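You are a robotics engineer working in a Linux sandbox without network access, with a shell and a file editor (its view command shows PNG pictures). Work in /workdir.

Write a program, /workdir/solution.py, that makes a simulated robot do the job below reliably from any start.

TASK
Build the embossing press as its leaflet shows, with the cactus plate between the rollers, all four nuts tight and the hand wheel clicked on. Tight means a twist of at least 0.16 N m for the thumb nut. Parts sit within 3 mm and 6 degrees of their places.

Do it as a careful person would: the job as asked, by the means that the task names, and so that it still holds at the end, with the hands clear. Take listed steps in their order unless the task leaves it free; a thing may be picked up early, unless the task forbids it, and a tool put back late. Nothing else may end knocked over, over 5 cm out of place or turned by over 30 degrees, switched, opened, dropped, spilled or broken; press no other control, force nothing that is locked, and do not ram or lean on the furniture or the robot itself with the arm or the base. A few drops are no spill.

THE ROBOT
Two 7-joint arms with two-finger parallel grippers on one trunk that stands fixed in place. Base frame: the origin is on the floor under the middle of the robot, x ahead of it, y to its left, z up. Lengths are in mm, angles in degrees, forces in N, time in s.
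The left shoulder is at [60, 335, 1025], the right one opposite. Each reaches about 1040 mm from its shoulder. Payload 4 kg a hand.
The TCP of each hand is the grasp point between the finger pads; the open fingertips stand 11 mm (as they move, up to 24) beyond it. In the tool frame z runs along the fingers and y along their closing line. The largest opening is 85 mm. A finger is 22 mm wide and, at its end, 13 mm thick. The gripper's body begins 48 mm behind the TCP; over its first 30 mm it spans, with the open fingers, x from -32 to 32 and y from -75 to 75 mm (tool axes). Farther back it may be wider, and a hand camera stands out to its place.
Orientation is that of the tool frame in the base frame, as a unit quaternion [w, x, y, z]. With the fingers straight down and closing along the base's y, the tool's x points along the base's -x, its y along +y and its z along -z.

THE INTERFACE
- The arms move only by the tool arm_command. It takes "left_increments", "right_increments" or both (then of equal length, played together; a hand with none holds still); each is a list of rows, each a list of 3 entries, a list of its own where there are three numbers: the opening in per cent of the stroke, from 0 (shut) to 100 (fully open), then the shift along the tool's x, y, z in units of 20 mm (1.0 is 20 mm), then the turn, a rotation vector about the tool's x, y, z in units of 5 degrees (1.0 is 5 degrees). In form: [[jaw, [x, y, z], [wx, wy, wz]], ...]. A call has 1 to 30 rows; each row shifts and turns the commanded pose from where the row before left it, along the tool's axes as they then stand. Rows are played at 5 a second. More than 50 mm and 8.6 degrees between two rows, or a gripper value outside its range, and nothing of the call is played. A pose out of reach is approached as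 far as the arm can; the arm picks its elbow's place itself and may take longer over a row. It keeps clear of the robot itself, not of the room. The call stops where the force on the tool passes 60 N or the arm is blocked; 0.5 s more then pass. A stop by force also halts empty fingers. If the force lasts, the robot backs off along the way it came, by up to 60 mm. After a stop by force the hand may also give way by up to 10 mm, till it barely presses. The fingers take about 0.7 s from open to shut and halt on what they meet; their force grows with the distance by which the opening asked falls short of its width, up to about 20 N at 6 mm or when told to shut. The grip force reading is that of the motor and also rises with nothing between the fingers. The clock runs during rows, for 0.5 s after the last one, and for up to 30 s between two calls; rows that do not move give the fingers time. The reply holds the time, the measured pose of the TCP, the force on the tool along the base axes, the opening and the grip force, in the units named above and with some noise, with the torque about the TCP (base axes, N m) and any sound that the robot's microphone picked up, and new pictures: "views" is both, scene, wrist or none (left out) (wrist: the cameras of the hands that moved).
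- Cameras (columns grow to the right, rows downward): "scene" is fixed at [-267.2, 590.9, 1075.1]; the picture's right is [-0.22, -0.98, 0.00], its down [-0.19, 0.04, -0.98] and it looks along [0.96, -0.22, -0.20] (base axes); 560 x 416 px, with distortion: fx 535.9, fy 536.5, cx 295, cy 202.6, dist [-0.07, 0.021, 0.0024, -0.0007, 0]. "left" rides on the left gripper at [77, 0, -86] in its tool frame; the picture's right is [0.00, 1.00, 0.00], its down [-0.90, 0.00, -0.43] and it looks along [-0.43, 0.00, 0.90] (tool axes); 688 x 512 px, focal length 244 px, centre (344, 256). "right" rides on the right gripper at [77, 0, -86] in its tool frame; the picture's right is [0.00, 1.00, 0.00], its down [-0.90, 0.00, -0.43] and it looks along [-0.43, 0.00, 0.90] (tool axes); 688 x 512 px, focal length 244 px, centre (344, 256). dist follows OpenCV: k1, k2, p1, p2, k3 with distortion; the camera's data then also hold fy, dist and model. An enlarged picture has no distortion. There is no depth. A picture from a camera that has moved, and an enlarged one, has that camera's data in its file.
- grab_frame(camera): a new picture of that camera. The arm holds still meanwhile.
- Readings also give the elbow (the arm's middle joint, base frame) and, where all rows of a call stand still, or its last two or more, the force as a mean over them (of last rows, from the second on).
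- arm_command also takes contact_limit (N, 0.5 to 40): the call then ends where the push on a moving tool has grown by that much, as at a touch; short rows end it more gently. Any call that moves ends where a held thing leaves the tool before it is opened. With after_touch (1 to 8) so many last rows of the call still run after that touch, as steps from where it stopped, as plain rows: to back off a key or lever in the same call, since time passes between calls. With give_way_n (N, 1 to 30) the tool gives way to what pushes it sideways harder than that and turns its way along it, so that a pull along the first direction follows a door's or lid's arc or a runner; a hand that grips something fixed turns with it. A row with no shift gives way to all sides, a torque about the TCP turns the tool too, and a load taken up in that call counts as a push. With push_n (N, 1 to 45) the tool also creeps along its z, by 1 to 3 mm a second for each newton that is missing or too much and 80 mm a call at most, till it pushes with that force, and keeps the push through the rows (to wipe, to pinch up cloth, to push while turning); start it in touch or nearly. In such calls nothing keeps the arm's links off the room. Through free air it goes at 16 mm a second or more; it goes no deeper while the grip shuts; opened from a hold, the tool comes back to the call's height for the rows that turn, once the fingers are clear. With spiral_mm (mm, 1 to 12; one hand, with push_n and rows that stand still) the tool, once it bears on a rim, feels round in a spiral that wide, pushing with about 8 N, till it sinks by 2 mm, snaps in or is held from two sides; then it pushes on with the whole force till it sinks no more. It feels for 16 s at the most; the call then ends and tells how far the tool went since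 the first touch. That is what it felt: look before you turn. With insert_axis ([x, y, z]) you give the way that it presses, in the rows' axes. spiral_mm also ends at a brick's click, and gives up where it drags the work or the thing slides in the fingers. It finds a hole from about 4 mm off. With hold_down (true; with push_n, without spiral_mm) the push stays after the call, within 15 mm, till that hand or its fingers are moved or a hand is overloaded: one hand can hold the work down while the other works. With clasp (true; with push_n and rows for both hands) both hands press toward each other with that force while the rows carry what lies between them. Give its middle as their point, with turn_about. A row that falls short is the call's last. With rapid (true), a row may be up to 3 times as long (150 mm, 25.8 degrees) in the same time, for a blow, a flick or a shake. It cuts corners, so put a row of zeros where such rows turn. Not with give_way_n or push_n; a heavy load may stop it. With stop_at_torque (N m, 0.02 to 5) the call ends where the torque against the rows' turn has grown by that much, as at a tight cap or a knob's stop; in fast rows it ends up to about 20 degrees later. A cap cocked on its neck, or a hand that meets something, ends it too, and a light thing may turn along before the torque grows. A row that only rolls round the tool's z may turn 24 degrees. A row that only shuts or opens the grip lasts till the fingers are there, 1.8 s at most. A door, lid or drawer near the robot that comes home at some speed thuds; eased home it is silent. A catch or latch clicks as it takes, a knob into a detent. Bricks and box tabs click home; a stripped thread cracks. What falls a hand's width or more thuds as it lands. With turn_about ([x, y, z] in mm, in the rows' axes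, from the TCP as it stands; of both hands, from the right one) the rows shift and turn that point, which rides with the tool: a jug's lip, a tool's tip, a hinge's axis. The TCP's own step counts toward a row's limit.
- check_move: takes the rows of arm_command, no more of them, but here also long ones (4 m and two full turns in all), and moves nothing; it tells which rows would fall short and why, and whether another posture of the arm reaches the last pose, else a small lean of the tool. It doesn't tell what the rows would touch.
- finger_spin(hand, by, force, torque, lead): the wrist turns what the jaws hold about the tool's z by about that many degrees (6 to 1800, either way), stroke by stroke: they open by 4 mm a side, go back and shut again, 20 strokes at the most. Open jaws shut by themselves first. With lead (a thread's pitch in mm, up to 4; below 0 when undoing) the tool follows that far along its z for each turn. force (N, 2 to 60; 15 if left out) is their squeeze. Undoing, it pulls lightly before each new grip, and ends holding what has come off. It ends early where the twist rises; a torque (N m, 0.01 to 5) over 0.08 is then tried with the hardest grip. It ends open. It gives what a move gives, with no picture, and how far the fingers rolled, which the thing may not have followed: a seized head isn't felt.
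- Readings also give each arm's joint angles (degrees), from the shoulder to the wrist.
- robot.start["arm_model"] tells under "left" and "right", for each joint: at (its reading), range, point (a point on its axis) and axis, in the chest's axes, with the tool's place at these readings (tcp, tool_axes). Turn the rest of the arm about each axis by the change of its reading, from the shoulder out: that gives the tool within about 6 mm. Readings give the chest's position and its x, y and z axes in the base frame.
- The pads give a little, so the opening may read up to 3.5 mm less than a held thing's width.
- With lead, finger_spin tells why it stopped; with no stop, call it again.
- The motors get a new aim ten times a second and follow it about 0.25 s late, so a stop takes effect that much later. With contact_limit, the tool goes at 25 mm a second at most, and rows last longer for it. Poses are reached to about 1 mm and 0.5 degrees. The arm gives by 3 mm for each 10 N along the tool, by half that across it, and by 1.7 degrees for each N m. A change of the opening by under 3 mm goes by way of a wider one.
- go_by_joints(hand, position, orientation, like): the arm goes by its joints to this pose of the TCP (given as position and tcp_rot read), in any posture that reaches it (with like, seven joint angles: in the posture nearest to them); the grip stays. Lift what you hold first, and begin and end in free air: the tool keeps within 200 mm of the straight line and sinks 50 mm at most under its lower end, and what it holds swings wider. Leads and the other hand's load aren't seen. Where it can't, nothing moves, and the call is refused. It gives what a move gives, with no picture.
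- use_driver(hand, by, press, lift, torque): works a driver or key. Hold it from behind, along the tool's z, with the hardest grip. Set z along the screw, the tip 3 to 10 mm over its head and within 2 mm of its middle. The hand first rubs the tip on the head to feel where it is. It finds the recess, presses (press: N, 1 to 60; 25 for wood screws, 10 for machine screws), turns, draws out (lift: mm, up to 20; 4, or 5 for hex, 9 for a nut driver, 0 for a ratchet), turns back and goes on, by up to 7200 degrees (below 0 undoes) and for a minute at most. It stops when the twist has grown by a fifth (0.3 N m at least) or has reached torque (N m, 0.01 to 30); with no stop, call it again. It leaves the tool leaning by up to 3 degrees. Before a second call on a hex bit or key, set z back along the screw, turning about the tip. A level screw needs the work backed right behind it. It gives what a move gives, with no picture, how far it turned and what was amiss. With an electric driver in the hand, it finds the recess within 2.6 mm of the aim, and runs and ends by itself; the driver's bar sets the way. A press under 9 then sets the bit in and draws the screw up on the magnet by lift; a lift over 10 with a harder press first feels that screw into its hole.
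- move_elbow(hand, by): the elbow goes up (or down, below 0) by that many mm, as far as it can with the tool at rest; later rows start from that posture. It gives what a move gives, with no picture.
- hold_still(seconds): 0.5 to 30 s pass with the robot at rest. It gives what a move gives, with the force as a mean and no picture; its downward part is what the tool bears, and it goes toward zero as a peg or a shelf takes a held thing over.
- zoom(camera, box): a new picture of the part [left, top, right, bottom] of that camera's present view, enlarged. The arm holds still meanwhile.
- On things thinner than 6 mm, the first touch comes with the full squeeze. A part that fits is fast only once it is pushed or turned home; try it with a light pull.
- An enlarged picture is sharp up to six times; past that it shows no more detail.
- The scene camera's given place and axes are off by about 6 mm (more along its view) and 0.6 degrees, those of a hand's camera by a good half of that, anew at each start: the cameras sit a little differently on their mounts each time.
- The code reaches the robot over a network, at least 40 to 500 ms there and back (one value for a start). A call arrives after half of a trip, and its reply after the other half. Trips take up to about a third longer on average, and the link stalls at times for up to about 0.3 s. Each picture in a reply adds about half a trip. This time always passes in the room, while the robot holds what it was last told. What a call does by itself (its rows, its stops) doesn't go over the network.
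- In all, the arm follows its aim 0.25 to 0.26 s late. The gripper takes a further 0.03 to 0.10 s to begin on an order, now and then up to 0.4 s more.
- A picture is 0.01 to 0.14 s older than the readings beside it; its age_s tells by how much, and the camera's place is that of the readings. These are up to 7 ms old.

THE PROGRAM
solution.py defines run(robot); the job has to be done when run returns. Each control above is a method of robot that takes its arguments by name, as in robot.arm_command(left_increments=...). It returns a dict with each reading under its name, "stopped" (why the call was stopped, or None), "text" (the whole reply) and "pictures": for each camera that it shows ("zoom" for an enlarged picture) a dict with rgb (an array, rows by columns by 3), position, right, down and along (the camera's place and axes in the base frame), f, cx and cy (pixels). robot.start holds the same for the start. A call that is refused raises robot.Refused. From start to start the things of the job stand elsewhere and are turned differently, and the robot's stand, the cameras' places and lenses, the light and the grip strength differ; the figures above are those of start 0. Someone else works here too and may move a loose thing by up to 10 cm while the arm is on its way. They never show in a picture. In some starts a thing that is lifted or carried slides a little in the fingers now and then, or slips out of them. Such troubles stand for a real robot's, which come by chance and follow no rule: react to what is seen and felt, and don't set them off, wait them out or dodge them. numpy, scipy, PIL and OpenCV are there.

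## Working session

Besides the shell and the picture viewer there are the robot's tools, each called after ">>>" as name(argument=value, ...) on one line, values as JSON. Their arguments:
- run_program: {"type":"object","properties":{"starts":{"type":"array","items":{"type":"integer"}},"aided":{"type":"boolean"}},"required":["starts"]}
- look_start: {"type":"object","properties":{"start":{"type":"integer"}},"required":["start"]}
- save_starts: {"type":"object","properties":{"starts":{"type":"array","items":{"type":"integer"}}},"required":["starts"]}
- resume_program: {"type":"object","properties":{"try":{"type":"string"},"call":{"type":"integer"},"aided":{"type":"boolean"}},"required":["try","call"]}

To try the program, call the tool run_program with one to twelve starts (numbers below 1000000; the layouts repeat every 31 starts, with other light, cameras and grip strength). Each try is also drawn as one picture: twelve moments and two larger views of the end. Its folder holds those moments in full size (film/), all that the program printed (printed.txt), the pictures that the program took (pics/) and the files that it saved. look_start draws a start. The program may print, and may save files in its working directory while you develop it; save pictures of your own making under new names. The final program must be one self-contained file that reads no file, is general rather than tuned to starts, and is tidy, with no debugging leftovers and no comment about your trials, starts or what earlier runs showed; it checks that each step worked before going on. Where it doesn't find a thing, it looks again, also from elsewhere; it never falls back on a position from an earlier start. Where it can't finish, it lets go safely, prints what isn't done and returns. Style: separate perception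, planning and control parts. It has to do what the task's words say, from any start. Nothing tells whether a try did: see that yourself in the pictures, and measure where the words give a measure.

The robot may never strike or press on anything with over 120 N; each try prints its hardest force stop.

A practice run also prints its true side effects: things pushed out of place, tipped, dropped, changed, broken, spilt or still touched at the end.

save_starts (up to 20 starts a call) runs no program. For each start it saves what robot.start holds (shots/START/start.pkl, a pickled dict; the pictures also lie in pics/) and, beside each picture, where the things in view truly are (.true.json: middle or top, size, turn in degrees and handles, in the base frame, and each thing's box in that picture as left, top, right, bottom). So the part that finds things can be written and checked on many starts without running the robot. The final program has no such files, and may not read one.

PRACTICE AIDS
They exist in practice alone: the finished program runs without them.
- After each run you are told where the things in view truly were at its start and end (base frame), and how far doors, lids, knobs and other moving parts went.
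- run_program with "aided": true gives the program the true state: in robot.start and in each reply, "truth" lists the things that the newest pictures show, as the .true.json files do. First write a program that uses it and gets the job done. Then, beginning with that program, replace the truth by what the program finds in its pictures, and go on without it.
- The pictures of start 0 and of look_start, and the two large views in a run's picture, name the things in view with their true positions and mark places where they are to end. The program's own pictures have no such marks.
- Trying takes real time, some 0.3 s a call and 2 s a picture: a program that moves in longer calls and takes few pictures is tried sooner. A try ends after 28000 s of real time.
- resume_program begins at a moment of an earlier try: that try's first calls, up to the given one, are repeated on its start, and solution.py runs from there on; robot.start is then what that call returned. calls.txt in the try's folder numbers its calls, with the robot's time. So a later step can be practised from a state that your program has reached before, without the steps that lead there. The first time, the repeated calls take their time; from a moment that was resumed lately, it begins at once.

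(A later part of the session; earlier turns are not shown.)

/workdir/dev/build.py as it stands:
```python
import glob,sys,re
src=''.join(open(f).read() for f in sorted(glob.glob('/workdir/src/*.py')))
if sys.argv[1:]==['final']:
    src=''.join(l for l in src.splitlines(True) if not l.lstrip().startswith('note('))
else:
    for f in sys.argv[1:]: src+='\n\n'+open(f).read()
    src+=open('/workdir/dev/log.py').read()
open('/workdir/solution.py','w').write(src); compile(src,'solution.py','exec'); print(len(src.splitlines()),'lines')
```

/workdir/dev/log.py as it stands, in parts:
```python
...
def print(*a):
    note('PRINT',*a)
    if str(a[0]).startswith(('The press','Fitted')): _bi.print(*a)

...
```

```bash
cd /workdir; sed -n 650,661p solution.py; grep -n "shifts" src/20_view.py; sed -i 's/\btrials\b/shifts/g' src/20_view.py; python3 dev/build.py final; sed -n 655,661p solution.py; awk 'length>120{print FILENAME": "FNR}' solution.py; cp solution.py /tmp/final_034.py
```

```text
def vote(rows, offsets, clarity, slack, reach, noise):
    """The shift of the shape, within reach and slack, that brings most of its edges onto the picture's."""
    width = np.maximum(reach / 8, noise)
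    stations = np.linspace(-reach, reach, 17)
    table = np.array([likelihoods(offsets, clarity, np.full(len(rows), s), width).max(1) for s in stations])
    trials = np.array(list(itertools.product(*[stations[2:-2] if s > reach / 2 else [0.0] for s in slack[:3]])))
    expected = np.round(trials @ rows[:, :3].T * 8 / reach).astype(int) + 8
    votes = table[np.clip(expected, 0, 16), np.arange(len(rows))].sum(1)
    return trials[(votes * (1 - 0.05 * np.linalg.norm(trials, axis=1) / reach)).argmax()]

2927 lines
    stations = np.linspace(-reach, reach, 17)
    table = np.array([likelihoods(offsets, clarity, np.full(len(rows), s), width).max(1) for s in stations])
    shifts = np.array(list(itertools.product(*[stations[2:-2] if s > reach / 2 else [0.0] for s in slack[:3]])))
    expected = np.round(shifts @ rows[:, :3].T * 8 / reach).astype(int) + 8
    votes = table[np.clip(expected, 0, 16), np.arange(len(rows))].sum(1)
    return shifts[(votes * (1 - 0.05 * np.linalg.norm(shifts, axis=1) / reach)).argmax()]
```

>>> run_program(starts=[221,223,224,225,226,227,228,229,230,231,232,233], aided=false)

```text
start 221: the program ran to its end; ended at 2107 s after 667 calls; force stops 0; side effects: none; picture: runs/034_start221/film.png
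truly, at the start (base frame, mm): brass bearing block middle [692.0, 274.0, 756.0], turned -64.0 degrees; brass bearing block middle [562.0, 258.0, 756.0], turned 105.0 degrees; brass bearing block middle [659.0, 175.0, 756.0], turned 24.0 degrees; brass bearing block middle [712.0, 142.0, 756.0], turned -141.0 degrees; steel roller middle [368.0, 541.0, 761.0], turned -36.0 degrees; black roller middle [320.0, 587.0, 761.0], turned -36.0 degrees; cactus embossing plate middle [571.0, 486.0, 759.0], turned 131.0 degrees; feed table middle [450.0, 758.0, 750.0], turned -109.0 degrees; yellow cap bar middle [877.0, 343.0, 745.0], turned 58.0 degrees; feed table middle [596.0, 338.0, 748.0], turned -138.0 degrees; yellow cap bar middle [302.0, 672.0, 745.0], turned 31.0 degrees; thumb nut middle [325.0, 759.0, 747.0], turned 52.0 degrees; thumb nut middle [377.0, 671.0, 747.0], turned 28.0 degrees; thumb nut middle [414.0, 768.0, 750.0], turned 51.0 degrees; thumb nut middle [427.0, 712.0, 747.0], turned 44.0 degrees; red hand wheel middle [749.0, 232.0, 771.0], turned -42.0 degrees
truly, at the end (base frame, mm): brass bearing block middle [456.0, 385.0, 766.0], turned -45.0 degrees; brass bearing block middle [513.0, 442.0, 766.0], turned 135.0 degrees; brass bearing block middle [513.0, 442.0, 799.0], turned -45.0 degrees; brass bearing block middle [456.0, 385.0, 799.0], turned 135.0 degrees; steel roller middle [478.0, 407.0, 777.0], turned -45.0 degrees; black roller middle [484.0, 413.0, 809.0], turned -46.0 degrees; cactus embossing plate middle [485.0, 415.0, 793.0], turned -45.0 degrees; feed table middle [525.0, 373.0, 787.0], turned -45.0 degrees; yellow cap bar middle [456.0, 386.0, 820.0], turned -45.0 degrees; feed table middle [444.0, 455.0, 787.0],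 turned 135.0 degrees; yellow cap bar middle [514.0, 442.0, 820.0], turned -45.0 degrees; thumb nut middle [477.0, 365.0, 832.0], turned 143.0 degrees; thumb nut middle [492.0, 462.0, 832.0], turned -34.0 degrees; thumb nut middle [436.0, 406.0, 832.0], turned 175.0 degrees; thumb nut middle [533.0, 421.0, 832.0], turned -128.0 degrees; red hand wheel middle [437.0, 367.0, 777.0], turned -45.0 degrees
right feed table: the fingers didn't close on the feed table
left feed table: the fingers didn't close on the feed table
thumb nut 2: the left arm was stopped on its way
thumb nut 2: the left arm was stopped on its way
thumb nut 4: the left arm was stopped on its way
The press is built.

start 223: the program ran to its end; ended at 2074 s after 693 calls; force stops 0; side effects: none; picture: runs/034_start223/film.png
truly, at the start (base frame, mm): brass bearing block middle [553.0, 293.0, 756.0], turned -137.0 degrees; brass bearing block middle [624.0, 230.0, 756.0], turned 172.0 degrees; brass bearing block middle [715.0, 216.0, 756.0], turned 147.0 degrees; brass bearing block middle [486.0, 390.0, 756.0], turned 159.0 degrees; steel roller middle [441.0, 516.0, 761.0], turned -39.0 degrees; black roller middle [395.0, 565.0, 761.0], turned -39.0 degrees; cactus embossing plate middle [637.0, 495.0, 759.0], turned -45.0 degrees; feed table middle [482.0, 851.0, 743.0], turned 67.0 degrees; yellow cap bar middle [860.0, 251.0, 745.0], turned 44.0 degrees; feed table middle [698.0, 330.0, 743.0], turned 106.0 degrees; yellow cap bar middle [579.0, 801.0, 745.0], turned -52.0 degrees; thumb nut middle [405.0, 714.0, 747.0], turned -64.0 degrees; thumb nut middle [453.0, 655.0, 747.0], turned 17.0 degrees; thumb nut middle [455.0, 750.0, 747.0], turned 22.0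 degrees; thumb nut middle [507.0, 690.0, 747.0], turned -4.0 degrees; red hand wheel middle [820.0, 311.0, 771.0], turned -43.0 degrees
truly, at the end (base frame, mm): brass bearing block middle [584.0, 442.0, 766.0], turned 135.0 degrees; brass bearing block middle [584.0, 442.0, 799.0], turned -45.0 degrees; brass bearing block middle [527.0, 385.0, 799.0], turned 135.0 degrees; brass bearing block middle [527.0, 385.0, 766.0], turned 135.0 degrees; steel roller middle [549.0, 407.0, 777.0], turned -45.0 degrees; black roller middle [555.0, 414.0, 809.0], turned -45.0 degrees; cactus embossing plate middle [555.0, 414.0, 793.0], turned -45.0 degrees; feed table middle [514.0, 455.0, 787.0], turned -45.0 degrees; yellow cap bar middle [583.0, 442.0, 820.0], turned -45.0 degrees; feed table middle [596.0, 373.0, 787.0], turned 135.0 degrees; yellow cap bar middle [527.0, 386.0, 820.0], turned -45.0 degrees; thumb nut middle [547.0, 365.0, 832.0], turned -172.0 degrees; thumb nut middle [563.0, 462.0, 832.0], turned -34.0 degrees; thumb nut middle [506.0, 406.0, 832.0], turned -35.0 degrees; thumb nut middle [604.0, 421.0, 832.0], turned -63.0 degrees; red hand wheel middle [508.0, 367.0, 777.0], turned -45.0 degrees
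lower back block: the bearing block didn't come up
lower front block: the bearing block is no longer where it was
lower front block: the bearing block has left the hand
lower front block: the left arm was stopped on its way
back cap bar: the fingers didn't close on the cap bar
front cap bar: the fingers didn't close on the cap bar
thumb nut 2: the left arm was stopped on its way
The press is built.

start 224: the program ran to its end; ended at 2127 s after 611 calls; force stops 0; side effects: none; picture: runs/034_start224/film.png
truly, at the start (base frame, mm): brass bearing block middle [543.0, -159.0, 756.0], turned 73.0 degrees; brass bearing block middle [690.0, -468.0, 756.0], turned 17.0 degrees; brass bearing block middle [650.0, -296.0, 756.0], turned -180.0 degrees; brass bearing block middle [568.0, -293.0, 756.0], turned 23.0 degrees; steel roller middle [611.0, 28.0, 761.0], turned -92.0 degrees; black roller middle [623.0, 93.0, 761.0], turned -92.0 degrees; cactus embossing plate middle [734.0, -122.0, 759.0], turned -89.0 degrees; feed table middle [758.0, 122.0, 750.0], turned 5.0 degrees; yellow cap bar middle [575.0, -414.0, 745.0], turned 115.0 degrees; feed table middle [559.0, -405.0, 753.0], turned -146.0 degrees; yellow cap bar middle [926.0, 186.0, 745.0], turned -142.0 degrees; thumb nut middle [777.0, 216.0, 747.0], turned -8.0 degrees; thumb nut middle [710.0, 149.0, 747.0], turned 21.0 degrees; thumb nut middle [835.0, 183.0, 747.0], turned -15.0 degrees; thumb nut middle [866.0, 114.0, 747.0], turned -11.0 degrees; red hand wheel middle [716.0, -399.0, 771.0], turned -97.0 degrees
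truly, at the end (base frame, mm): brass bearing block middle [675.0, -150.0, 766.0], turned -90.0 degrees; brass bearing block middle [595.0, -150.0, 799.0], turned 90.0 degrees; brass bearing block middle [675.0, -150.0, 799.0], turned -90.0 degrees; brass bearing block middle [595.0, -150.0, 766.0], turned 90.0 degrees; steel roller middle [626.0, -150.0, 777.0], turned -90.0 degrees; black roller middle [636.0, -149.0, 809.0], turned -90.0 degrees; cactus embossing plate middle [635.0, -150.0, 793.0], turned -90.0 degrees; feed table middle [635.0, -92.0, 787.0], turned -90.0 degrees; yellow cap bar middle [675.0, -151.0, 820.0], turned -90.0 degrees; feed table middle [635.0, -208.0, 787.0], turned 90.0 degrees; yellow cap bar middle [594.0, -149.0, 820.0], turned -90.0 degrees; thumb nut middle [675.0, -179.0, 832.0], turned -157.0 degrees; thumb nut middle [675.0, -121.0, 832.0], turned 27.0 degrees; thumb nut middle [595.0, -121.0, 832.0], turned -85.0 degrees; thumb nut middle [595.0, -179.0, 832.0], turned -44.0 degrees; red hand wheel middle [569.0, -150.0, 777.0], turned -90.0 degrees
The press is built.

start 225: the program ran to its end; ended at 2402 s after 681 calls; force stops 0; side effects: none; picture: runs/034_start225/film.png
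truly, at the start (base frame, mm): brass bearing block middle [296.0, -541.0, 756.0], turned 102.0 degrees; brass bearing block middle [351.0, -862.0, 756.0], turned -71.0 degrees; brass bearing block middle [295.0, -628.0, 756.0], turned 36.0 degrees; brass bearing block middle [245.0, -660.0, 756.0], turned 76.0 degrees; steel roller middle [489.0, -320.0, 761.0], turned -150.0 degrees; black roller middle [551.0, -295.0, 761.0], turned -150.0 degrees; cactus embossing plate middle [481.0, -565.0, 759.0], turned -131.0 degrees; feed table middle [669.0, -337.0, 752.0], turned 52.0 degrees; yellow cap bar middle [207.0, -741.0, 745.0], turned -56.0 degrees; feed table middle [151.0, -628.0, 743.0], turned 24.0 degrees; yellow cap bar middle [841.0, -372.0, 745.0], turned 141.0 degrees; thumb nut middle [728.0, -362.0, 747.0], turned -67.0 degrees; thumb nut middle [672.0, -375.0, 747.0], turned -68.0 degrees; thumb nut middle [764.0, -497.0, 747.0], turned -46.0 degrees; thumb nut middle [746.0, -423.0, 747.0], turned -144.0 degrees; red hand wheel middle [326.0, -800.0, 771.0], turned -118.0 degrees
truly, at the end (base frame, mm): brass bearing block middle [442.0, -513.0, 766.0], turned -135.0 degrees; brass bearing block middle [385.0, -456.0, 799.0], turned -135.0 degrees; brass bearing block middle [385.0, -456.0, 766.0], turned 45.0 degrees; brass bearing block middle [442.0, -513.0, 799.0], turned 45.0 degrees; steel roller middle [408.0, -478.0, 777.0], turned -135.0 degrees; black roller middle [414.0, -485.0, 809.0], turned -135.0 degrees; cactus embossing plate middle [414.0, -484.0, 793.0], turned -135.0 degrees; feed table middle [455.0, -444.0, 787.0], turned 45.0 degrees; yellow cap bar middle [443.0, -512.0, 820.0], turned -135.0 degrees; feed table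 middle [373.0, -525.0, 787.0], turned -135.0 degrees; yellow cap bar middle [385.0, -457.0, 820.0], turned -135.0 degrees; thumb nut middle [421.0, -533.0, 832.0], turned -91.0 degrees; thumb nut middle [462.0, -492.0, 832.0], turned -101.0 degrees; thumb nut middle [365.0, -477.0, 832.0], turned -4.0 degrees; thumb nut middle [406.0, -436.0, 832.0], turned 169.0 degrees; red hand wheel middle [367.0, -438.0, 777.0], turned -135.0 degrees
upper back block: the right arm was stopped on its way
upper back block: the bearing block didn't come up
upper front block: the right arm was stopped on its way
thumb nut 2: the thumb nut has left the hand
thumb nut 2: the thumb nut doesn't go in
The press is built.

start 226: the program ran to its end; ended at 1801 s after 515 calls; force stops 0; side effects: none; picture: runs/034_start226/film.png
truly, at the start (base frame, mm): brass bearing block middle [389.0, 502.0, 756.0], turned 14.0 degrees; brass bearing block middle [641.0, 315.0, 756.0], turned 5.0 degrees; brass bearing block middle [709.0, 329.0, 756.0], turned 10.0 degrees; brass bearing block middle [588.0, 270.0, 756.0], turned -58.0 degrees; steel roller middle [332.0, 561.0, 761.0], turned -41.0 degrees; black roller middle [288.0, 611.0, 761.0], turned -41.0 degrees; cactus embossing plate middle [597.0, 536.0, 759.0], turned -43.0 degrees; feed table middle [483.0, 846.0, 751.0], turned 154.0 degrees; yellow cap bar middle [690.0, 167.0, 745.0], turned -45.0 degrees; feed table middle [765.0, 220.0, 743.0], turned -138.0 degrees; yellow cap bar middle [375.0, 680.0, 745.0], turned 164.0 degrees; thumb nut middle [403.0, 756.0, 747.0], turned 48.0 degrees; thumb nut middle [443.0, 721.0, 747.0], turned 37.0 degrees; thumb nut middle [369.0, 815.0, 747.0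], turned 61.0 degrees; thumb nut middle [498.0, 803.0, 747.0], turned -101.0 degrees; red hand wheel middle [805.0, 343.0, 771.0], turned -33.0 degrees
truly, at the end (base frame, mm): brass bearing block middle [549.0, 477.0, 766.0], turned -45.0 degrees; brass bearing block middle [548.0, 478.0, 799.0], turned -45.0 degrees; brass bearing block middle [491.0, 421.0, 799.0], turned -45.0 degrees; brass bearing block middle [491.0, 421.0, 766.0], turned -45.0 degrees; steel roller middle [514.0, 443.0, 777.0], turned -45.0 degrees; black roller middle [519.0, 449.0, 809.0], turned -45.0 degrees; cactus embossing plate middle [519.0, 449.0, 793.0], turned -45.0 degrees; feed table middle [479.0, 490.0, 787.0], turned 135.0 degrees; yellow cap bar middle [492.0, 421.0, 820.0], turned 135.0 degrees; feed table middle [561.0, 408.0, 787.0], turned -45.0 degrees; yellow cap bar middle [548.0, 478.0, 820.0], turned 135.0 degrees; thumb nut middle [528.0, 498.0, 832.0], turned -9.0 degrees; thumb nut middle [569.0, 457.0, 832.0], turned -24.0 degrees; thumb nut middle [471.0, 441.0, 832.0], turned -4.0 degrees; thumb nut middle [512.0, 400.0, 832.0], turned 101.0 degrees; red hand wheel middle [473.0, 402.0, 777.0], turned -45.0 degrees
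The press is built.

start 227: the program ran to its end; ended at 2006 s after 655 calls; force stops 0; side effects: none; picture: runs/034_start227/film.png
truly, at the start (base frame, mm): brass bearing block middle [641.0, 203.0, 756.0], turned 148.0 degrees; brass bearing block middle [798.0, 188.0, 756.0], turned -76.0 degrees; brass bearing block middle [487.0, 361.0, 756.0], turned -81.0 degrees; brass bearing block middle [641.0, 418.0, 756.0], turned -34.0 degrees; steel roller middle [415.0, 563.0, 761.0], turned -16.0 degrees; black roller middle [355.0, 590.0, 761.0], turned -16.0 degrees; cactus embossing plate middle [624.0, 510.0, 759.0], turned 137.0 degrees; feed table middle [412.0, 760.0, 752.0], turned 55.0 degrees; yellow cap bar middle [561.0, 285.0, 745.0], turned 144.0 degrees; feed table middle [716.0, 226.0, 743.0], turned -137.0 degrees; yellow cap bar middle [524.0, 837.0, 745.0], turned -129.0 degrees; thumb nut middle [524.0, 774.0, 747.0], turned 46.0 degrees; thumb nut middle [446.0, 674.0, 747.0], turned -119.0 degrees; thumb nut middle [396.0, 783.0, 747.0], turned 68.0 degrees; thumb nut middle [473.0, 713.0, 747.0], turned 54.0 degrees; red hand wheel middle [808.0, 299.0, 771.0], turned -44.0 degrees
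truly, at the end (base frame, mm): brass bearing block middle [584.0, 442.0, 799.0], turned 135.0 degrees; brass bearing block middle [527.0, 385.0, 799.0], turned 135.0 degrees; brass bearing block middle [584.0, 442.0, 766.0], turned -45.0 degrees; brass bearing block middle [527.0, 385.0, 766.0], turned -45.0 degrees; steel roller middle [549.0, 407.0, 777.0], turned -45.0 degrees; black roller middle [555.0, 414.0, 809.0], turned -45.0 degrees; cactus embossing plate middle [554.0, 413.0, 793.0], turned -45.0 degrees; feed table middle [514.0, 454.0, 787.0], turned -45.0 degrees; yellow cap bar middle [584.0, 442.0, 820.0], turned 135.0 degrees; feed table middle [597.0, 373.0, 787.0], turned 135.0 degrees; yellow cap bar middle [528.0, 385.0, 820.0], turned 135.0 degrees; thumb nut middle [547.0, 365.0, 832.0], turned -97.0 degrees; thumb nut middle [563.0, 462.0, 832.0], turned -169.0 degrees; thumb nut middle [506.0, 406.0, 832.0], turned 7.0 degrees; thumb nut middle [604.0, 421.0, 832.0], turned -4.0 degrees; red hand wheel middle [508.0, 366.0, 777.0], turned 135.0 degrees
right feed table: the fingers didn't close on the feed table
left feed table: the fingers didn't close on the feed table
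left feed table: the fingers didn't close on the feed table
front cap bar: the left arm was stopped on its way
thumb nut 3: the nut sits too askew in the hand to be turned
thumb nut 3: the left arm was stopped on its way
hand wheel: the left arm was stopped on its way
hand wheel: the hand wheel doesn't go in
The press is built.

start 228: the program ran to its end; ended at 1759 s after 509 calls; force stops 0; side effects: none; picture: runs/034_start228/film.png
truly, at the start (base frame, mm): brass bearing block middle [564.0, 299.0, 756.0], turned 95.0 degrees; brass bearing block middle [624.0, 213.0, 756.0], turned -88.0 degrees; brass bearing block middle [759.0, 189.0, 756.0], turned 28.0 degrees; brass bearing block middle [684.0, 204.0, 756.0], turned -153.0 degrees; steel roller middle [431.0, 485.0, 761.0], turned -56.0 degrees; black roller middle [402.0, 545.0, 761.0], turned -56.0 degrees; cactus embossing plate middle [653.0, 454.0, 759.0], turned -49.0 degrees; feed table middle [525.0, 744.0, 743.0], turned -14.0 degrees; yellow cap bar middle [926.0, 278.0, 745.0], turned 137.0 degrees; feed table middle [755.0, 337.0, 759.0], turned -49.0 degrees; yellow cap bar middle [542.0, 800.0, 745.0], turned -20.0 degrees; thumb nut middle [430.0, 715.0, 747.0], turned 51.0 degrees; thumb nut middle [472.0, 628.0, 747.0], turned 38.0 degrees; thumb nut middle [476.0, 763.0, 747.0], turned 39.0 degrees; thumb nut middle [484.0, 694.0, 747.0], turned 30.0 degrees; red hand wheel middle [835.0, 211.0, 771.0], turned -47.0 degrees
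truly, at the end (base frame, mm): brass bearing block middle [619.0, 406.0, 766.0], turned 135.0 degrees; brass bearing block middle [562.0, 350.0, 766.0], turned -45.0 degrees; brass bearing block middle [562.0, 350.0, 799.0], turned 135.0 degrees; brass bearing block middle [619.0, 407.0, 799.0], turned 135.0 degrees; steel roller middle [584.0, 372.0, 777.0], turned -45.0 degrees; black roller middle [590.0, 378.0, 809.0], turned -45.0 degrees; cactus embossing plate middle [590.0, 378.0, 793.0], turned -45.0 degrees; feed table middle [632.0, 337.0, 787.0], turned 135.0 degrees; yellow cap bar middle [562.0, 350.0, 820.0], turned 135.0 degrees; feed table middle [549.0, 419.0, 787.0], turned -45.0 degrees; yellow cap bar middle [618.0, 406.0, 820.0], turned 135.0 degrees; thumb nut middle [639.0, 386.0, 832.0], turned 28.0 degrees; thumb nut middle [598.0, 427.0, 832.0], turned -6.0 degrees; thumb nut middle [583.0, 329.0, 832.0], turned 10.0 degrees; thumb nut middle [542.0, 370.0, 832.0], turned -40.0 degrees; red hand wheel middle [543.0, 332.0, 777.0], turned -45.0 degrees
The press is built.

start 229: the program ran to its end; ended at 1883 s after 596 calls; force stops 0; side effects: none; picture: runs/034_start229/film.png
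truly, at the start (base frame, mm): brass bearing block middle [570.0, 223.0, 756.0], turned 10.0 degrees; brass bearing block middle [507.0, 293.0, 756.0], turned -176.0 degrees; brass bearing block middle [855.0, 307.0, 756.0], turned 124.0 degrees; brass bearing block middle [698.0, 73.0, 756.0], turned -18.0 degrees; steel roller middle [381.0, 508.0, 761.0], turned -51.0 degrees; black roller middle [347.0, 565.0, 761.0], turned -51.0 degrees; cactus embossing plate middle [586.0, 469.0, 759.0], turned -41.0 degrees; feed table middle [502.0, 777.0, 750.0], turned 28.0 degrees; yellow cap bar middle [779.0, 287.0, 745.0], turned -61.0 degrees; feed table middle [786.0, 170.0, 743.0], turned 95.0 degrees; yellow cap bar middle [395.0, 403.0, 745.0], turned -105.0 degrees; thumb nut middle [394.0, 705.0, 747.0], turned 51.0 degrees; thumb nut middle [447.0, 653.0, 747.0], turned 58.0 degrees; thumb nut middle [476.0, 805.0, 747.0], turned -2.0 degrees; thumb nut middle [487.0, 685.0, 747.0], turned 33.0 degrees; red hand wheel middle [646.0, 259.0, 771.0], turned -25.0 degrees
truly, at the end (base frame, mm): brass bearing block middle [549.0, 407.0, 766.0], turned -45.0 degrees; brass bearing block middle [491.0, 350.0, 766.0], turned -45.0 degrees; brass bearing block middle [491.0, 350.0, 799.0], turned 135.0 degrees; brass bearing block middle [548.0, 407.0, 799.0], turned -45.0 degrees; steel roller middle [514.0, 372.0, 777.0], turned -45.0 degrees; black roller middle [520.0, 379.0, 809.0], turned -45.0 degrees; cactus embossing plate middle [520.0, 378.0, 793.0], turned -45.0 degrees; feed table middle [561.0, 338.0, 787.0], turned -45.0 degrees; yellow cap bar middle [492.0, 350.0, 820.0], turned -45.0 degrees; feed table middle [479.0, 419.0, 787.0], turned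 -45.0 degrees; yellow cap bar middle [549.0, 407.0, 820.0], turned -45.0 degrees; thumb nut middle [528.0, 427.0, 832.0], turned -2.0 degrees; thumb nut middle [569.0, 386.0, 832.0], turned -9.0 degrees; thumb nut middle [471.0, 370.0, 832.0], turned 0.0 degrees; thumb nut middle [512.0, 329.0, 832.0], turned -101.0 degrees; red hand wheel middle [473.0, 331.0, 777.0], turned -45.0 degrees
The press is built.

start 230: the program ran to its end; ended at 1825 s after 566 calls; force stops 0; side effects: none; picture: runs/034_start230/film.png
truly, at the start (base frame, mm): brass bearing block middle [362.0, -602.0, 756.0], turned -152.0 degrees; brass bearing block middle [269.0, -749.0, 756.0], turned -167.0 degrees; brass bearing block middle [329.0, -472.0, 756.0], turned -59.0 degrees; brass bearing block middle [271.0, -558.0, 756.0], turned 147.0 degrees; steel roller middle [584.0, -268.0, 761.0], turned -133.0 degrees; black roller middle [636.0, -226.0, 761.0], turned -133.0 degrees; cactus embossing plate middle [532.0, -519.0, 759.0], turned -133.0 degrees; feed table middle [667.0, -350.0, 758.0], turned 63.0 degrees; yellow cap bar middle [228.0, -528.0, 745.0], turned -145.0 degrees; feed table middle [248.0, -652.0, 743.0], turned -152.0 degrees; yellow cap bar middle [857.0, -423.0, 745.0], turned 70.0 degrees; thumb nut middle [761.0, -308.0, 747.0], turned -72.0 degrees; thumb nut middle [802.0, -360.0, 747.0], turned -51.0 degrees; thumb nut middle [572.0, -394.0, 747.0], turned -48.0 degrees; red hand wheel middle [346.0, -728.0, 771.0], turned -128.0 degrees; embossing press leaflet middle [631.0, -631.0, 873.0], turned -135.0 degrees
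truly, at the end (base frame, mm): brass bearing block middle [478.0, -477.0, 799.0], turned -135.0 degrees; brass bearing block middle [421.0, -420.0, 799.0], turned -135.0 degrees; brass bearing block middle [478.0, -477.0, 766.0], turned -135.0 degrees; brass bearing block middle [421.0, -420.0, 766.0], turned -135.0 degrees; steel roller middle [443.0, -443.0, 777.0], turned -135.0 degrees; black roller middle [450.0, -449.0, 809.0], turned -135.0 degrees; cactus embossing plate middle [450.0, -448.0, 793.0], turned -135.0 degrees; feed table middle [490.0, -407.0, 787.0], turned 45.0 degrees; yellow cap bar middle [478.0, -477.0, 820.0], turned -135.0 degrees; feed table middle [409.0, -490.0, 787.0], turned -135.0 degrees; yellow cap bar middle [421.0, -420.0, 820.0], turned -135.0 degrees; thumb nut middle [441.0, -400.0, 832.0], turned 164.0 degrees; thumb nut middle [457.0, -498.0, 832.0], turned -81.0 degrees; thumb nut middle [400.0, -441.0, 832.0], turned -62.0 degrees; thumb nut middle [498.0, -457.0, 832.0], turned -89.0 degrees; red hand wheel middle [402.0, -402.0, 777.0], turned -135.0 degrees
front cap bar: the fingers didn't close on the cap bar
thumb nut 3: the right arm was stopped on its way
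thumb nut 3: the thumb nut didn't come up
The press is built.

start 231: the program ran to its end; ended at 1724 s after 487 calls; force stops 0; side effects: none; picture: runs/034_start231/film.png
truly, at the start (base frame, mm): brass bearing block middle [675.0, 203.0, 756.0], turned 61.0 degrees; brass bearing block middle [543.0, 290.0, 756.0], turned 64.0 degrees; brass bearing block middle [487.0, 348.0, 756.0], turned 171.0 degrees; brass bearing block middle [835.0, 143.0, 756.0], turned 57.0 degrees; steel roller middle [408.0, 476.0, 761.0], turned -64.0 degrees; black roller middle [388.0, 539.0, 761.0], turned -64.0 degrees; cactus embossing plate middle [652.0, 466.0, 759.0], turned -44.0 degrees; feed table middle [551.0, 798.0, 753.0], turned -131.0 degrees; yellow cap bar middle [733.0, 229.0, 745.0], turned 133.0 degrees; feed table middle [685.0, 309.0, 750.0], turned 55.0 degrees; yellow cap bar middle [547.0, 816.0, 745.0], turned -91.0 degrees; thumb nut middle [439.0, 642.0, 747.0], turned 32.0 degrees; thumb nut middle [499.0, 627.0, 747.0], turned 70.0 degrees; thumb nut middle [440.0, 751.0, 747.0], turned 41.0 degrees; thumb nut middle [560.0, 714.0, 747.0], turned 64.0 degrees; red hand wheel middle [895.0, 285.0, 771.0], turned -39.0 degrees
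truly, at the end (base frame, mm): brass bearing block middle [619.0, 407.0, 799.0], turned -45.0 degrees; brass bearing block middle [562.0, 350.0, 766.0], turned -45.0 degrees; brass bearing block middle [619.0, 407.0, 766.0], turned 135.0 degrees; brass bearing block middle [563.0, 350.0, 799.0], turned 135.0 degrees; steel roller middle [585.0, 372.0, 777.0], turned -45.0 degrees; black roller middle [591.0, 378.0, 809.0], turned -45.0 degrees; cactus embossing plate middle [591.0, 377.0, 793.0], turned -45.0 degrees; feed table middle [631.0, 337.0, 787.0], turned -46.0 degrees; yellow cap bar middle [619.0, 406.0, 820.0], turned 135.0 degrees; feed table middle [550.0, 419.0, 787.0], turned -45.0 degrees; yellow cap bar middle [562.0, 350.0, 820.0], turned -45.0 degrees; thumb nut middle [598.0, 427.0, 832.0], turned 15.0 degrees; thumb nut middle [639.0, 386.0, 832.0], turned 59.0 degrees; thumb nut middle [542.0, 370.0, 832.0], turned -28.0 degrees; thumb nut middle [583.0, 329.0, 832.0], turned -80.0 degrees; red hand wheel middle [544.0, 331.0, 777.0], turned -45.0 degrees
The press is built.

start 232: the program ran to its end; ended at 3238 s after 1158 calls; force stops 1, the hardest at 61 N; side effects: ep plate on the floor; picture: runs/034_start232/film.png
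truly, at the start (base frame, mm): brass bearing block middle [544.0, 445.0, 756.0], turned -50.0 degrees; brass bearing block middle [733.0, 219.0, 756.0], turned -58.0 degrees; brass bearing block middle [664.0, 218.0, 756.0], turned 155.0 degrees; brass bearing block middle [683.0, 95.0, 756.0], turned -72.0 degrees; steel roller middle [344.0, 475.0, 761.0], turned -39.0 degrees; black roller middle [299.0, 524.0, 761.0], turned -39.0 degrees; cactus embossing plate middle [601.0, 459.0, 759.0], turned -45.0 degrees; feed table middle [442.0, 718.0, 757.0], turned -162.0 degrees; yellow cap bar middle [470.0, 303.0, 745.0], turned -70.0 degrees; feed table middle [476.0, 286.0, 753.0], turned -55.0 degrees; yellow cap bar middle [407.0, 575.0, 745.0], turned 146.0 degrees; thumb nut middle [515.0, 755.0, 747.0], turned 27.0 degrees; thumb nut middle [421.0, 648.0, 747.0], turned 49.0 degrees; thumb nut middle [403.0, 748.0, 747.0], turned 36.0 degrees; red hand wheel middle [820.0, 252.0, 771.0], turned -35.0 degrees; pegged tall cactus half middle [292.0, 670.0, 806.0], turned 45.0 degrees
truly, at the end (base frame, mm): brass bearing block middle [548.0, 407.0, 799.0], turned -45.0 degrees; brass bearing block middle [492.0, 350.0, 766.0], turned 135.0 degrees; brass bearing block middle [549.0, 407.0, 766.0], turned 135.0 degrees; brass bearing block middle [491.0, 350.0, 799.0], turned 135.0 degrees; steel roller middle [514.0, 372.0, 777.0], turned -45.0 degrees; black roller middle [519.0, 378.0, 809.0], turned -45.0 degrees; cactus embossing plate middle [334.0, 50.0, 3.0], turned 112.0 degrees; feed table middle [479.0, 419.0, 787.0], turned -47.0 degrees; yellow cap bar middle [548.0, 406.0, 820.0], turned -45.0 degrees; feed table middle [561.0, 337.0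, 787.0], turned -45.0 degrees; yellow cap bar middle [491.0, 350.0, 820.0], turned 135.0 degrees; thumb nut middle [471.0, 370.0, 832.0], turned -139.0 degrees; thumb nut middle [528.0, 427.0, 832.0], turned -1.0 degrees; thumb nut middle [512.0, 329.0, 832.0], turned 131.0 degrees; thumb nut middle [569.0, 386.0, 832.0], turned -69.0 degrees; red hand wheel middle [473.0, 331.0, 777.0], turned -45.0 degrees
truly, parts that move: door turns from 0 (shut) to 100 (open) degrees: 0 at the start, 0 to 0 on the way, 0 at the end
lower front block: the bearing block didn't come up
lower front block: the left arm was stopped on its way
upper back block: the left arm was stopped on its way
cactus plate: the left arm was stopped on its way
black roller: the left arm was stopped on its way
thumb nut 2: the left arm was stopped on its way
thumb nut 3: the nut lies the other way up
thumb nut 4: the fingers met something on their way to the thumb nut
Fitted, but not seen in its seat: cactus plate

start 233: the program ran to its end; ended at 2397 s after 743 calls; force stops 0; side effects: none; picture: runs/034_start233/film.png
truly, at the start (base frame, mm): brass bearing block middle [614.0, 286.0, 756.0], turned -122.0 degrees; brass bearing block middle [555.0, 291.0, 756.0], turned 130.0 degrees; brass bearing block middle [379.0, 406.0, 756.0], turned 57.0 degrees; brass bearing block middle [492.0, 301.0, 756.0], turned -14.0 degrees; steel roller middle [350.0, 491.0, 761.0], turned -38.0 degrees; black roller middle [304.0, 539.0, 761.0], turned -38.0 degrees; cactus embossing plate middle [550.0, 512.0, 759.0], turned -43.0 degrees; feed table middle [392.0, 630.0, 756.0], turned 147.0 degrees; yellow cap bar middle [787.0, 261.0, 745.0], turned 93.0 degrees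; feed table middle [743.0, 179.0, 743.0], turned 129.0 degrees; yellow cap bar middle [388.0, 577.0, 745.0], turned -34.0 degrees; thumb nut middle [319.0, 669.0, 747.0], turned 54.0 degrees; thumb nut middle [379.0, 705.0, 747.0], turned 59.0 degrees; thumb nut middle [483.0, 803.0, 747.0], turned 52.0 degrees; thumb nut middle [447.0, 745.0, 747.0], turned 24.0 degrees; red hand wheel middle [672.0, 250.0, 771.0], turned -39.0 degrees
truly, at the end (base frame, mm): brass bearing block middle [513.0, 442.0, 799.0], turned 135.0 degrees; brass bearing block middle [456.0, 385.0, 766.0], turned 135.0 degrees; brass bearing block middle [457.0, 385.0, 799.0], turned 135.0 degrees; brass bearing block middle [513.0, 442.0, 766.0], turned -45.0 degrees; steel roller middle [478.0, 408.0, 777.0], turned -45.0 degrees; black roller middle [485.0, 414.0, 809.0], turned -45.0 degrees; cactus embossing plate middle [484.0, 414.0, 793.0], turned -45.0 degrees; feed table middle [525.0, 373.0, 787.0], turned 135.0 degrees; yellow cap bar middle [456.0, 386.0, 820.0], turned 135.0 degrees; feed table middle [444.0, 455.0, 787.0], turned 135.0 degrees; yellow cap bar middle [512.0, 441.0, 820.0], turned -45.0 degrees; thumb nut middle [436.0, 406.0, 832.0], turned -32.0 degrees; thumb nut middle [492.0, 462.0, 832.0], turned -3.0 degrees; thumb nut middle [477.0, 365.0, 832.0], turned -93.0 degrees; thumb nut middle [533.0, 421.0, 832.0], turned -109.0 degrees; red hand wheel middle [437.0, 367.0, 777.0], turned -45.0 degrees
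lower back block: the bearing block is no longer where it was
right feed table: the left arm was stopped on its way
back cap bar: the cap bar didn't come up
thumb nut 1: the left arm was stopped on its way
thumb nut 2: the left arm was stopped on its way
thumb nut 2: the left arm was stopped on its way
thumb nut 2: the left arm was stopped on its way
thumb nut 3: the left arm was stopped on its way
thumb nut 3: the thumb nut has left the hand
The press is built.
```

```bash
cd /workdir; cmp solution.py /tmp/final_034.py && echo same; ls runs/034_start232 runs/034_start232/film; ls runs/034_start232/pics | wc -l; head -5 runs/034_start232/calls.txt; wc -l runs/034_start232/calls.txt
```

```text
same
runs/034_start232:
calls.txt
film
film.png
pics
printed.txt
solution.py

runs/034_start232/film:
00_0s.png
01_55s.png
02_151s.png
03_251s.png
04_418s.png
05_677s.png
06_1045s.png
07_1343s.png
08_1724s.png
09_2144s.png
10_2684s.png
11_3238s.png
734
1 10.5 s go_by_joints
2 15.9 s go_by_joints
3 16.0 s zoom
4 18.9 s go_by_joints
5 19.0 s zoom
1157 runs/034_start232/calls.txt
```

View /workdir/runs/034_start232/film.png

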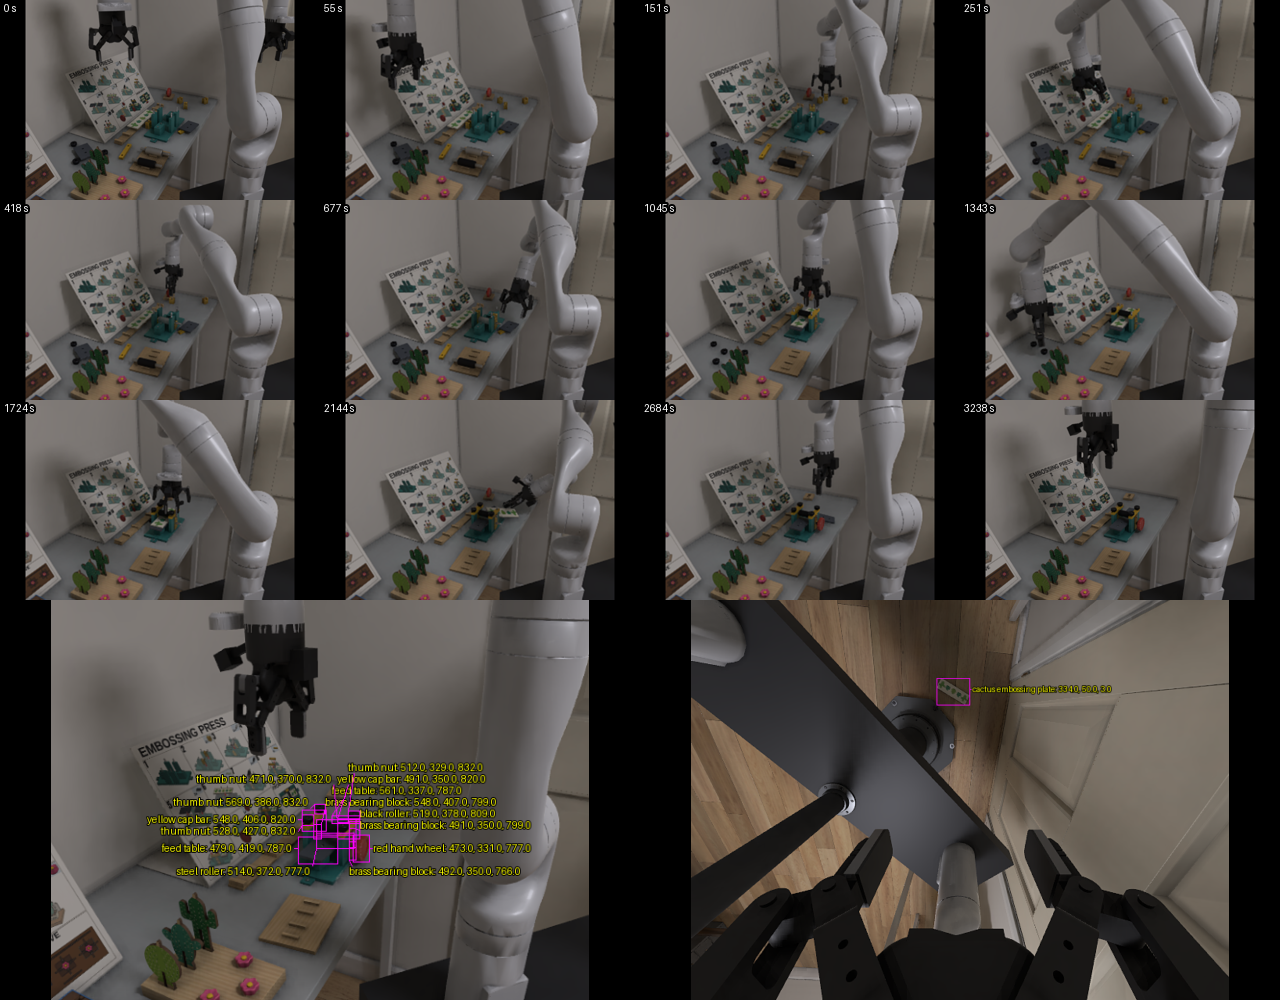

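```bash
cd /workdir; awk '$2>1700 && $2<2330' runs/034_start232/calls.txt | awk '{printf "%s:%d:%s ", $1,$2,substr($4,1,4)} END{print ""}'; ls runs/034_start232/pics | head -6; ls runs/034_start232/pics | tail -3; cat runs/034_start232/printed.txt | head -20
```

```text
627:1723:fing 628:1792:fing 629:1831:fing 630:1843:fing 631:1844:arm_ 632:1846:arm_ 633:1847:arm_ 634:1847:zoom 635:1851:go_b 636:1861:go_b 637:1861:zoom 638:1863:go_b 639:1869:go_b 640:1870:go_b 641:1871:zoom 642:1902:arm_ 643:1909:go_b 644:1913:arm_ 645:1918:arm_ 646:1919:arm_ 647:1921:arm_ 648:1922:go_b 649:1926:go_b 650:1927:go_b 651:1927:zoom 652:1929:go_b 653:1930:zoom 654:1961:arm_ 655:1965:go_b 656:1969:arm_ 657:1972:arm_ 658:1973:arm_ 659:1975:arm_ 660:1978:go_b 661:1978:zoom 662:1982:go_b 663:1982:zoom 664:1986:go_b 665:1986:zoom 666:1991:go_b 667:1991:zoom 668:1996:go_b 669:1997:zoom 670:2000:go_b 671:2000:zoom 672:2003:go_b 673:2003:zoom 674:2007:go_b 675:2010:go_b 676:2010:zoom 677:2014:go_b 678:2014:zoom 679:2017:go_b 680:2017:zoom 681:2020:go_b 682:2020:zoom 683:2024:go_b 684:2024:zoom 685:2028:go_b 686:2031:go_b 687:2031:zoom 688:2034:go_b 689:2034:zoom 690:2063:arm_ 691:2072:go_b 692:2075:arm_ 693:2078:arm_ 694:2079:arm_ 695:2081:arm_ 696:2084:go_b 697:2084:zoom 698:2085:go_b 699:2086:zoom 700:2095:go_b 701:2095:zoom 702:2097:arm_ 703:2098:arm_ 704:2100:arm_ 705:2102:arm_ 706:2106:go_b 707:2106:zoom 708:2108:go_b 709:2109:zoom 710:2115:go_b 711:2123:go_b 712:2123:zoom 713:2125:arm_ 714:2127:arm_ 715:2129:arm_ 716:2130:arm_ 717:2132:arm_ 718:2132:zoom 719:2144:go_b 720:2144:zoom 721:2147:arm_ 722:2148:arm_ 723:2150:arm_ 724:2151:arm_ 725:2152:go_b 726:2155:go_b 727:2157:go_b 728:2158:zoom 729:2163:go_b 730:2163:zoom 731:2169:go_b 732:2169:zoom 733:2170:arm_ 734:2173:arm_ 735:2175:arm_ 736:2176:arm_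 737:2178:arm_ 738:2178:zoom 739:2184:go_b 740:2187:go_b 741:2189:go_b 742:2190:zoom 743:2193:arm_ 744:2194:arm_ 745:2196:arm_ 746:2197:arm_ 747:2202:go_b 748:2203:go_b 749:2204:zoom 750:2206:go_b 751:2206:zoom 752:2212:go_b 753:2212:zoom 754:2214:arm_ 755:2216:arm_ 756:2218:arm_ 757:2219:arm_ 758:2221:arm_ 759:2221:zoom 760:2224:go_b 761:2225:go_b 762:2226:go_b 763:2226:zoom 764:2227:arm_ 765:2230:arm_ 766:2230:zoom 767:2291:fing 
000_left.json
000_left.png
000_right.json
000_right.png
000_scene.json
000_scene.png
997_zoom.png
999_zoom.json
999_zoom.png
lower front block: the bearing block didn't come up
lower front block: the left arm was stopped on its way
upper back block: the left arm was stopped on its way
cactus plate: the left arm was stopped on its way
black roller: the left arm was stopped on its way
thumb nut 2: the left arm was stopped on its way
thumb nut 3: the nut lies the other way up
thumb nut 4: the fingers met something on their way to the thumb nut
Fitted, but not seen in its seat: cactus plate
```

View /workdir/runs/034_start232/film/09_2144s.png

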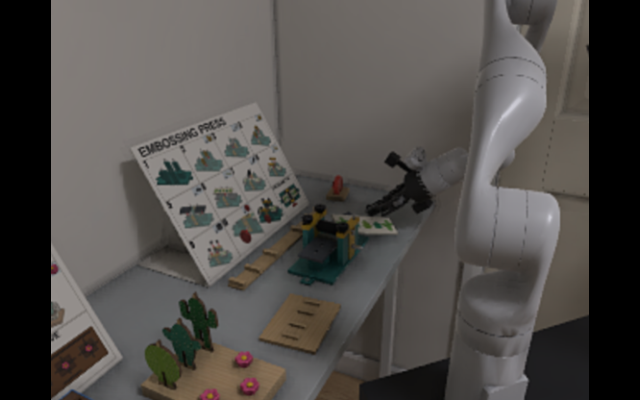

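```bash
cd /workdir; cat > /tmp/sh.py <<'EOF'
import sys,glob,cv2,numpy as np
run=sys.argv[1]; a,b=map(int,sys.argv[2].split('-')); cols=int(sys.argv[3]) if len(sys.argv)>3 else 5
fs=sorted((int(f.split('/')[-1].split('_')[0]),f) for f in glob.glob(f'/workdir/runs/{run}/pics/*_zoom.png'))
fs=[x for x in fs if a<=x[0]<=b]
w=1600//cols; h=w*512//688
out=np.zeros((-(-len(fs)//cols)*h,cols*w,3),np.uint8)
for k,(n,f) in enumerate(fs):
    im=cv2.imread(f).astype(np.float32); im=(255*np.clip(im/np.percentile(im,99),0,1)**.7).astype(np.uint8); im=cv2.resize(im,(w,h),interpolation=cv2.INTER_AREA)
    cv2.putText(im,str(n),(3,16),0,.6,(0,255,255),2); out[k//cols*h:,k%cols*w:][:h,:w]=im
cv2.imwrite('/workdir/view/a.png',out); print([n for n,_ in fs])
EOF
python3 /tmp/sh.py 034_start232 634-732 6
```

```text
[634, 644, 647, 649, 653, 658, 661, 668, 674, 679, 682, 692, 695, 699, 709, 712, 720, 722, 724, 726, 728, 730, 732]
```

View /workdir/view/a.png

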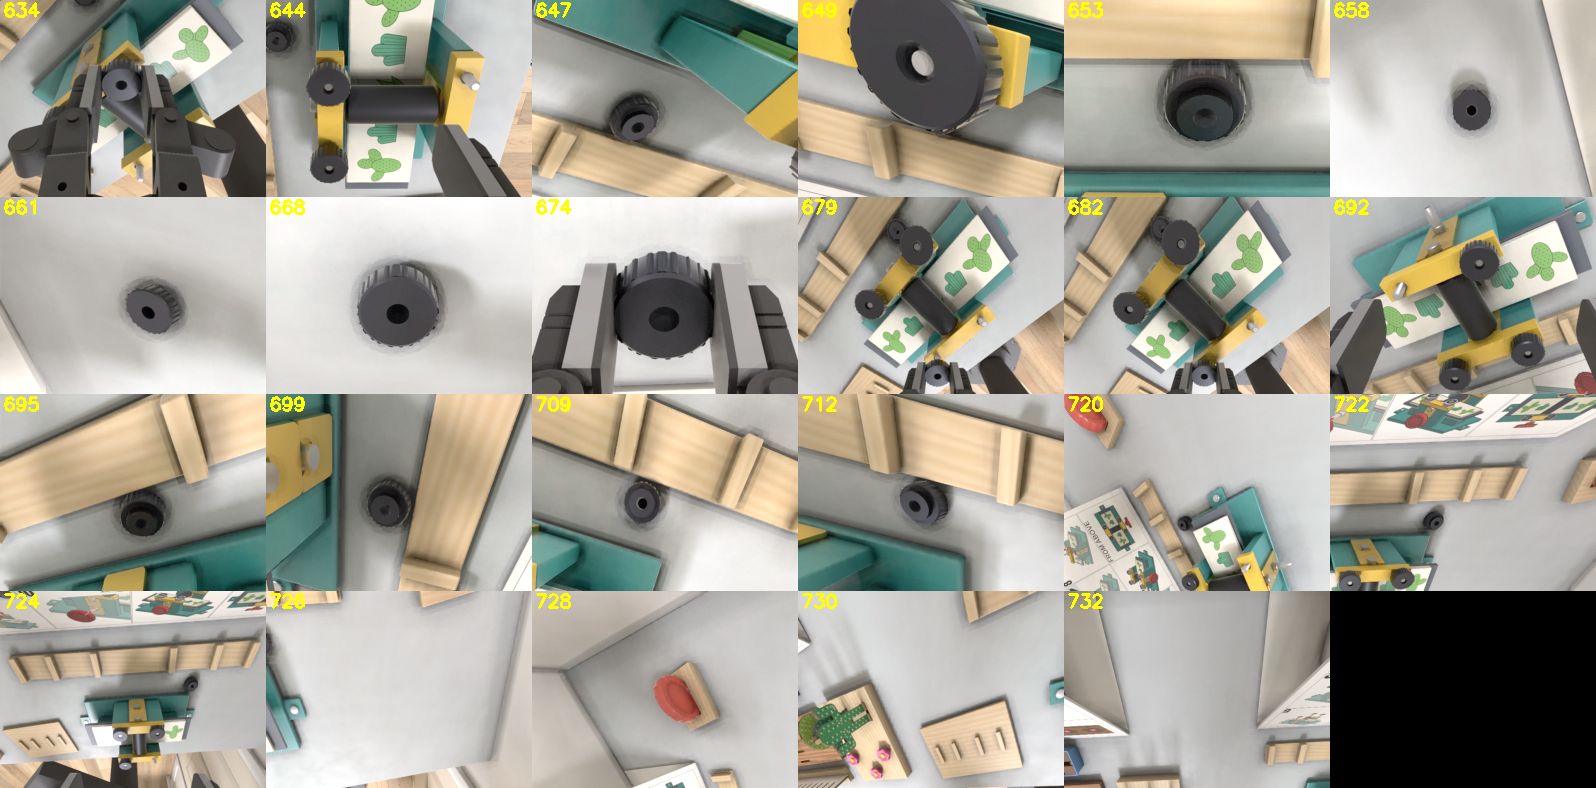

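```bash
cd /workdir; cat runs/034_start232/pics/732_zoom.json | head -c 600; echo; python3 /tmp/sh.py 034_start232 733-850 6
```

```text
{"position": [489.4, 774.6, 1072.3], "right": [0.6714, -0.7409, 0.0138], "down": [-0.6336, -0.5644, 0.5292], "along": [-0.3843, -0.3641, -0.8484], "f": 509.4, "cx": 356.5, "cy": 505.1, "age_s": 0.03}
[735, 737, 739, 741, 743, 747, 749, 757, 759, 761, 767, 769, 772, 778, 781, 789, 791, 793, 799, 803, 810, 812, 814, 820, 824, 827, 837, 839, 841, 843, 849]
```

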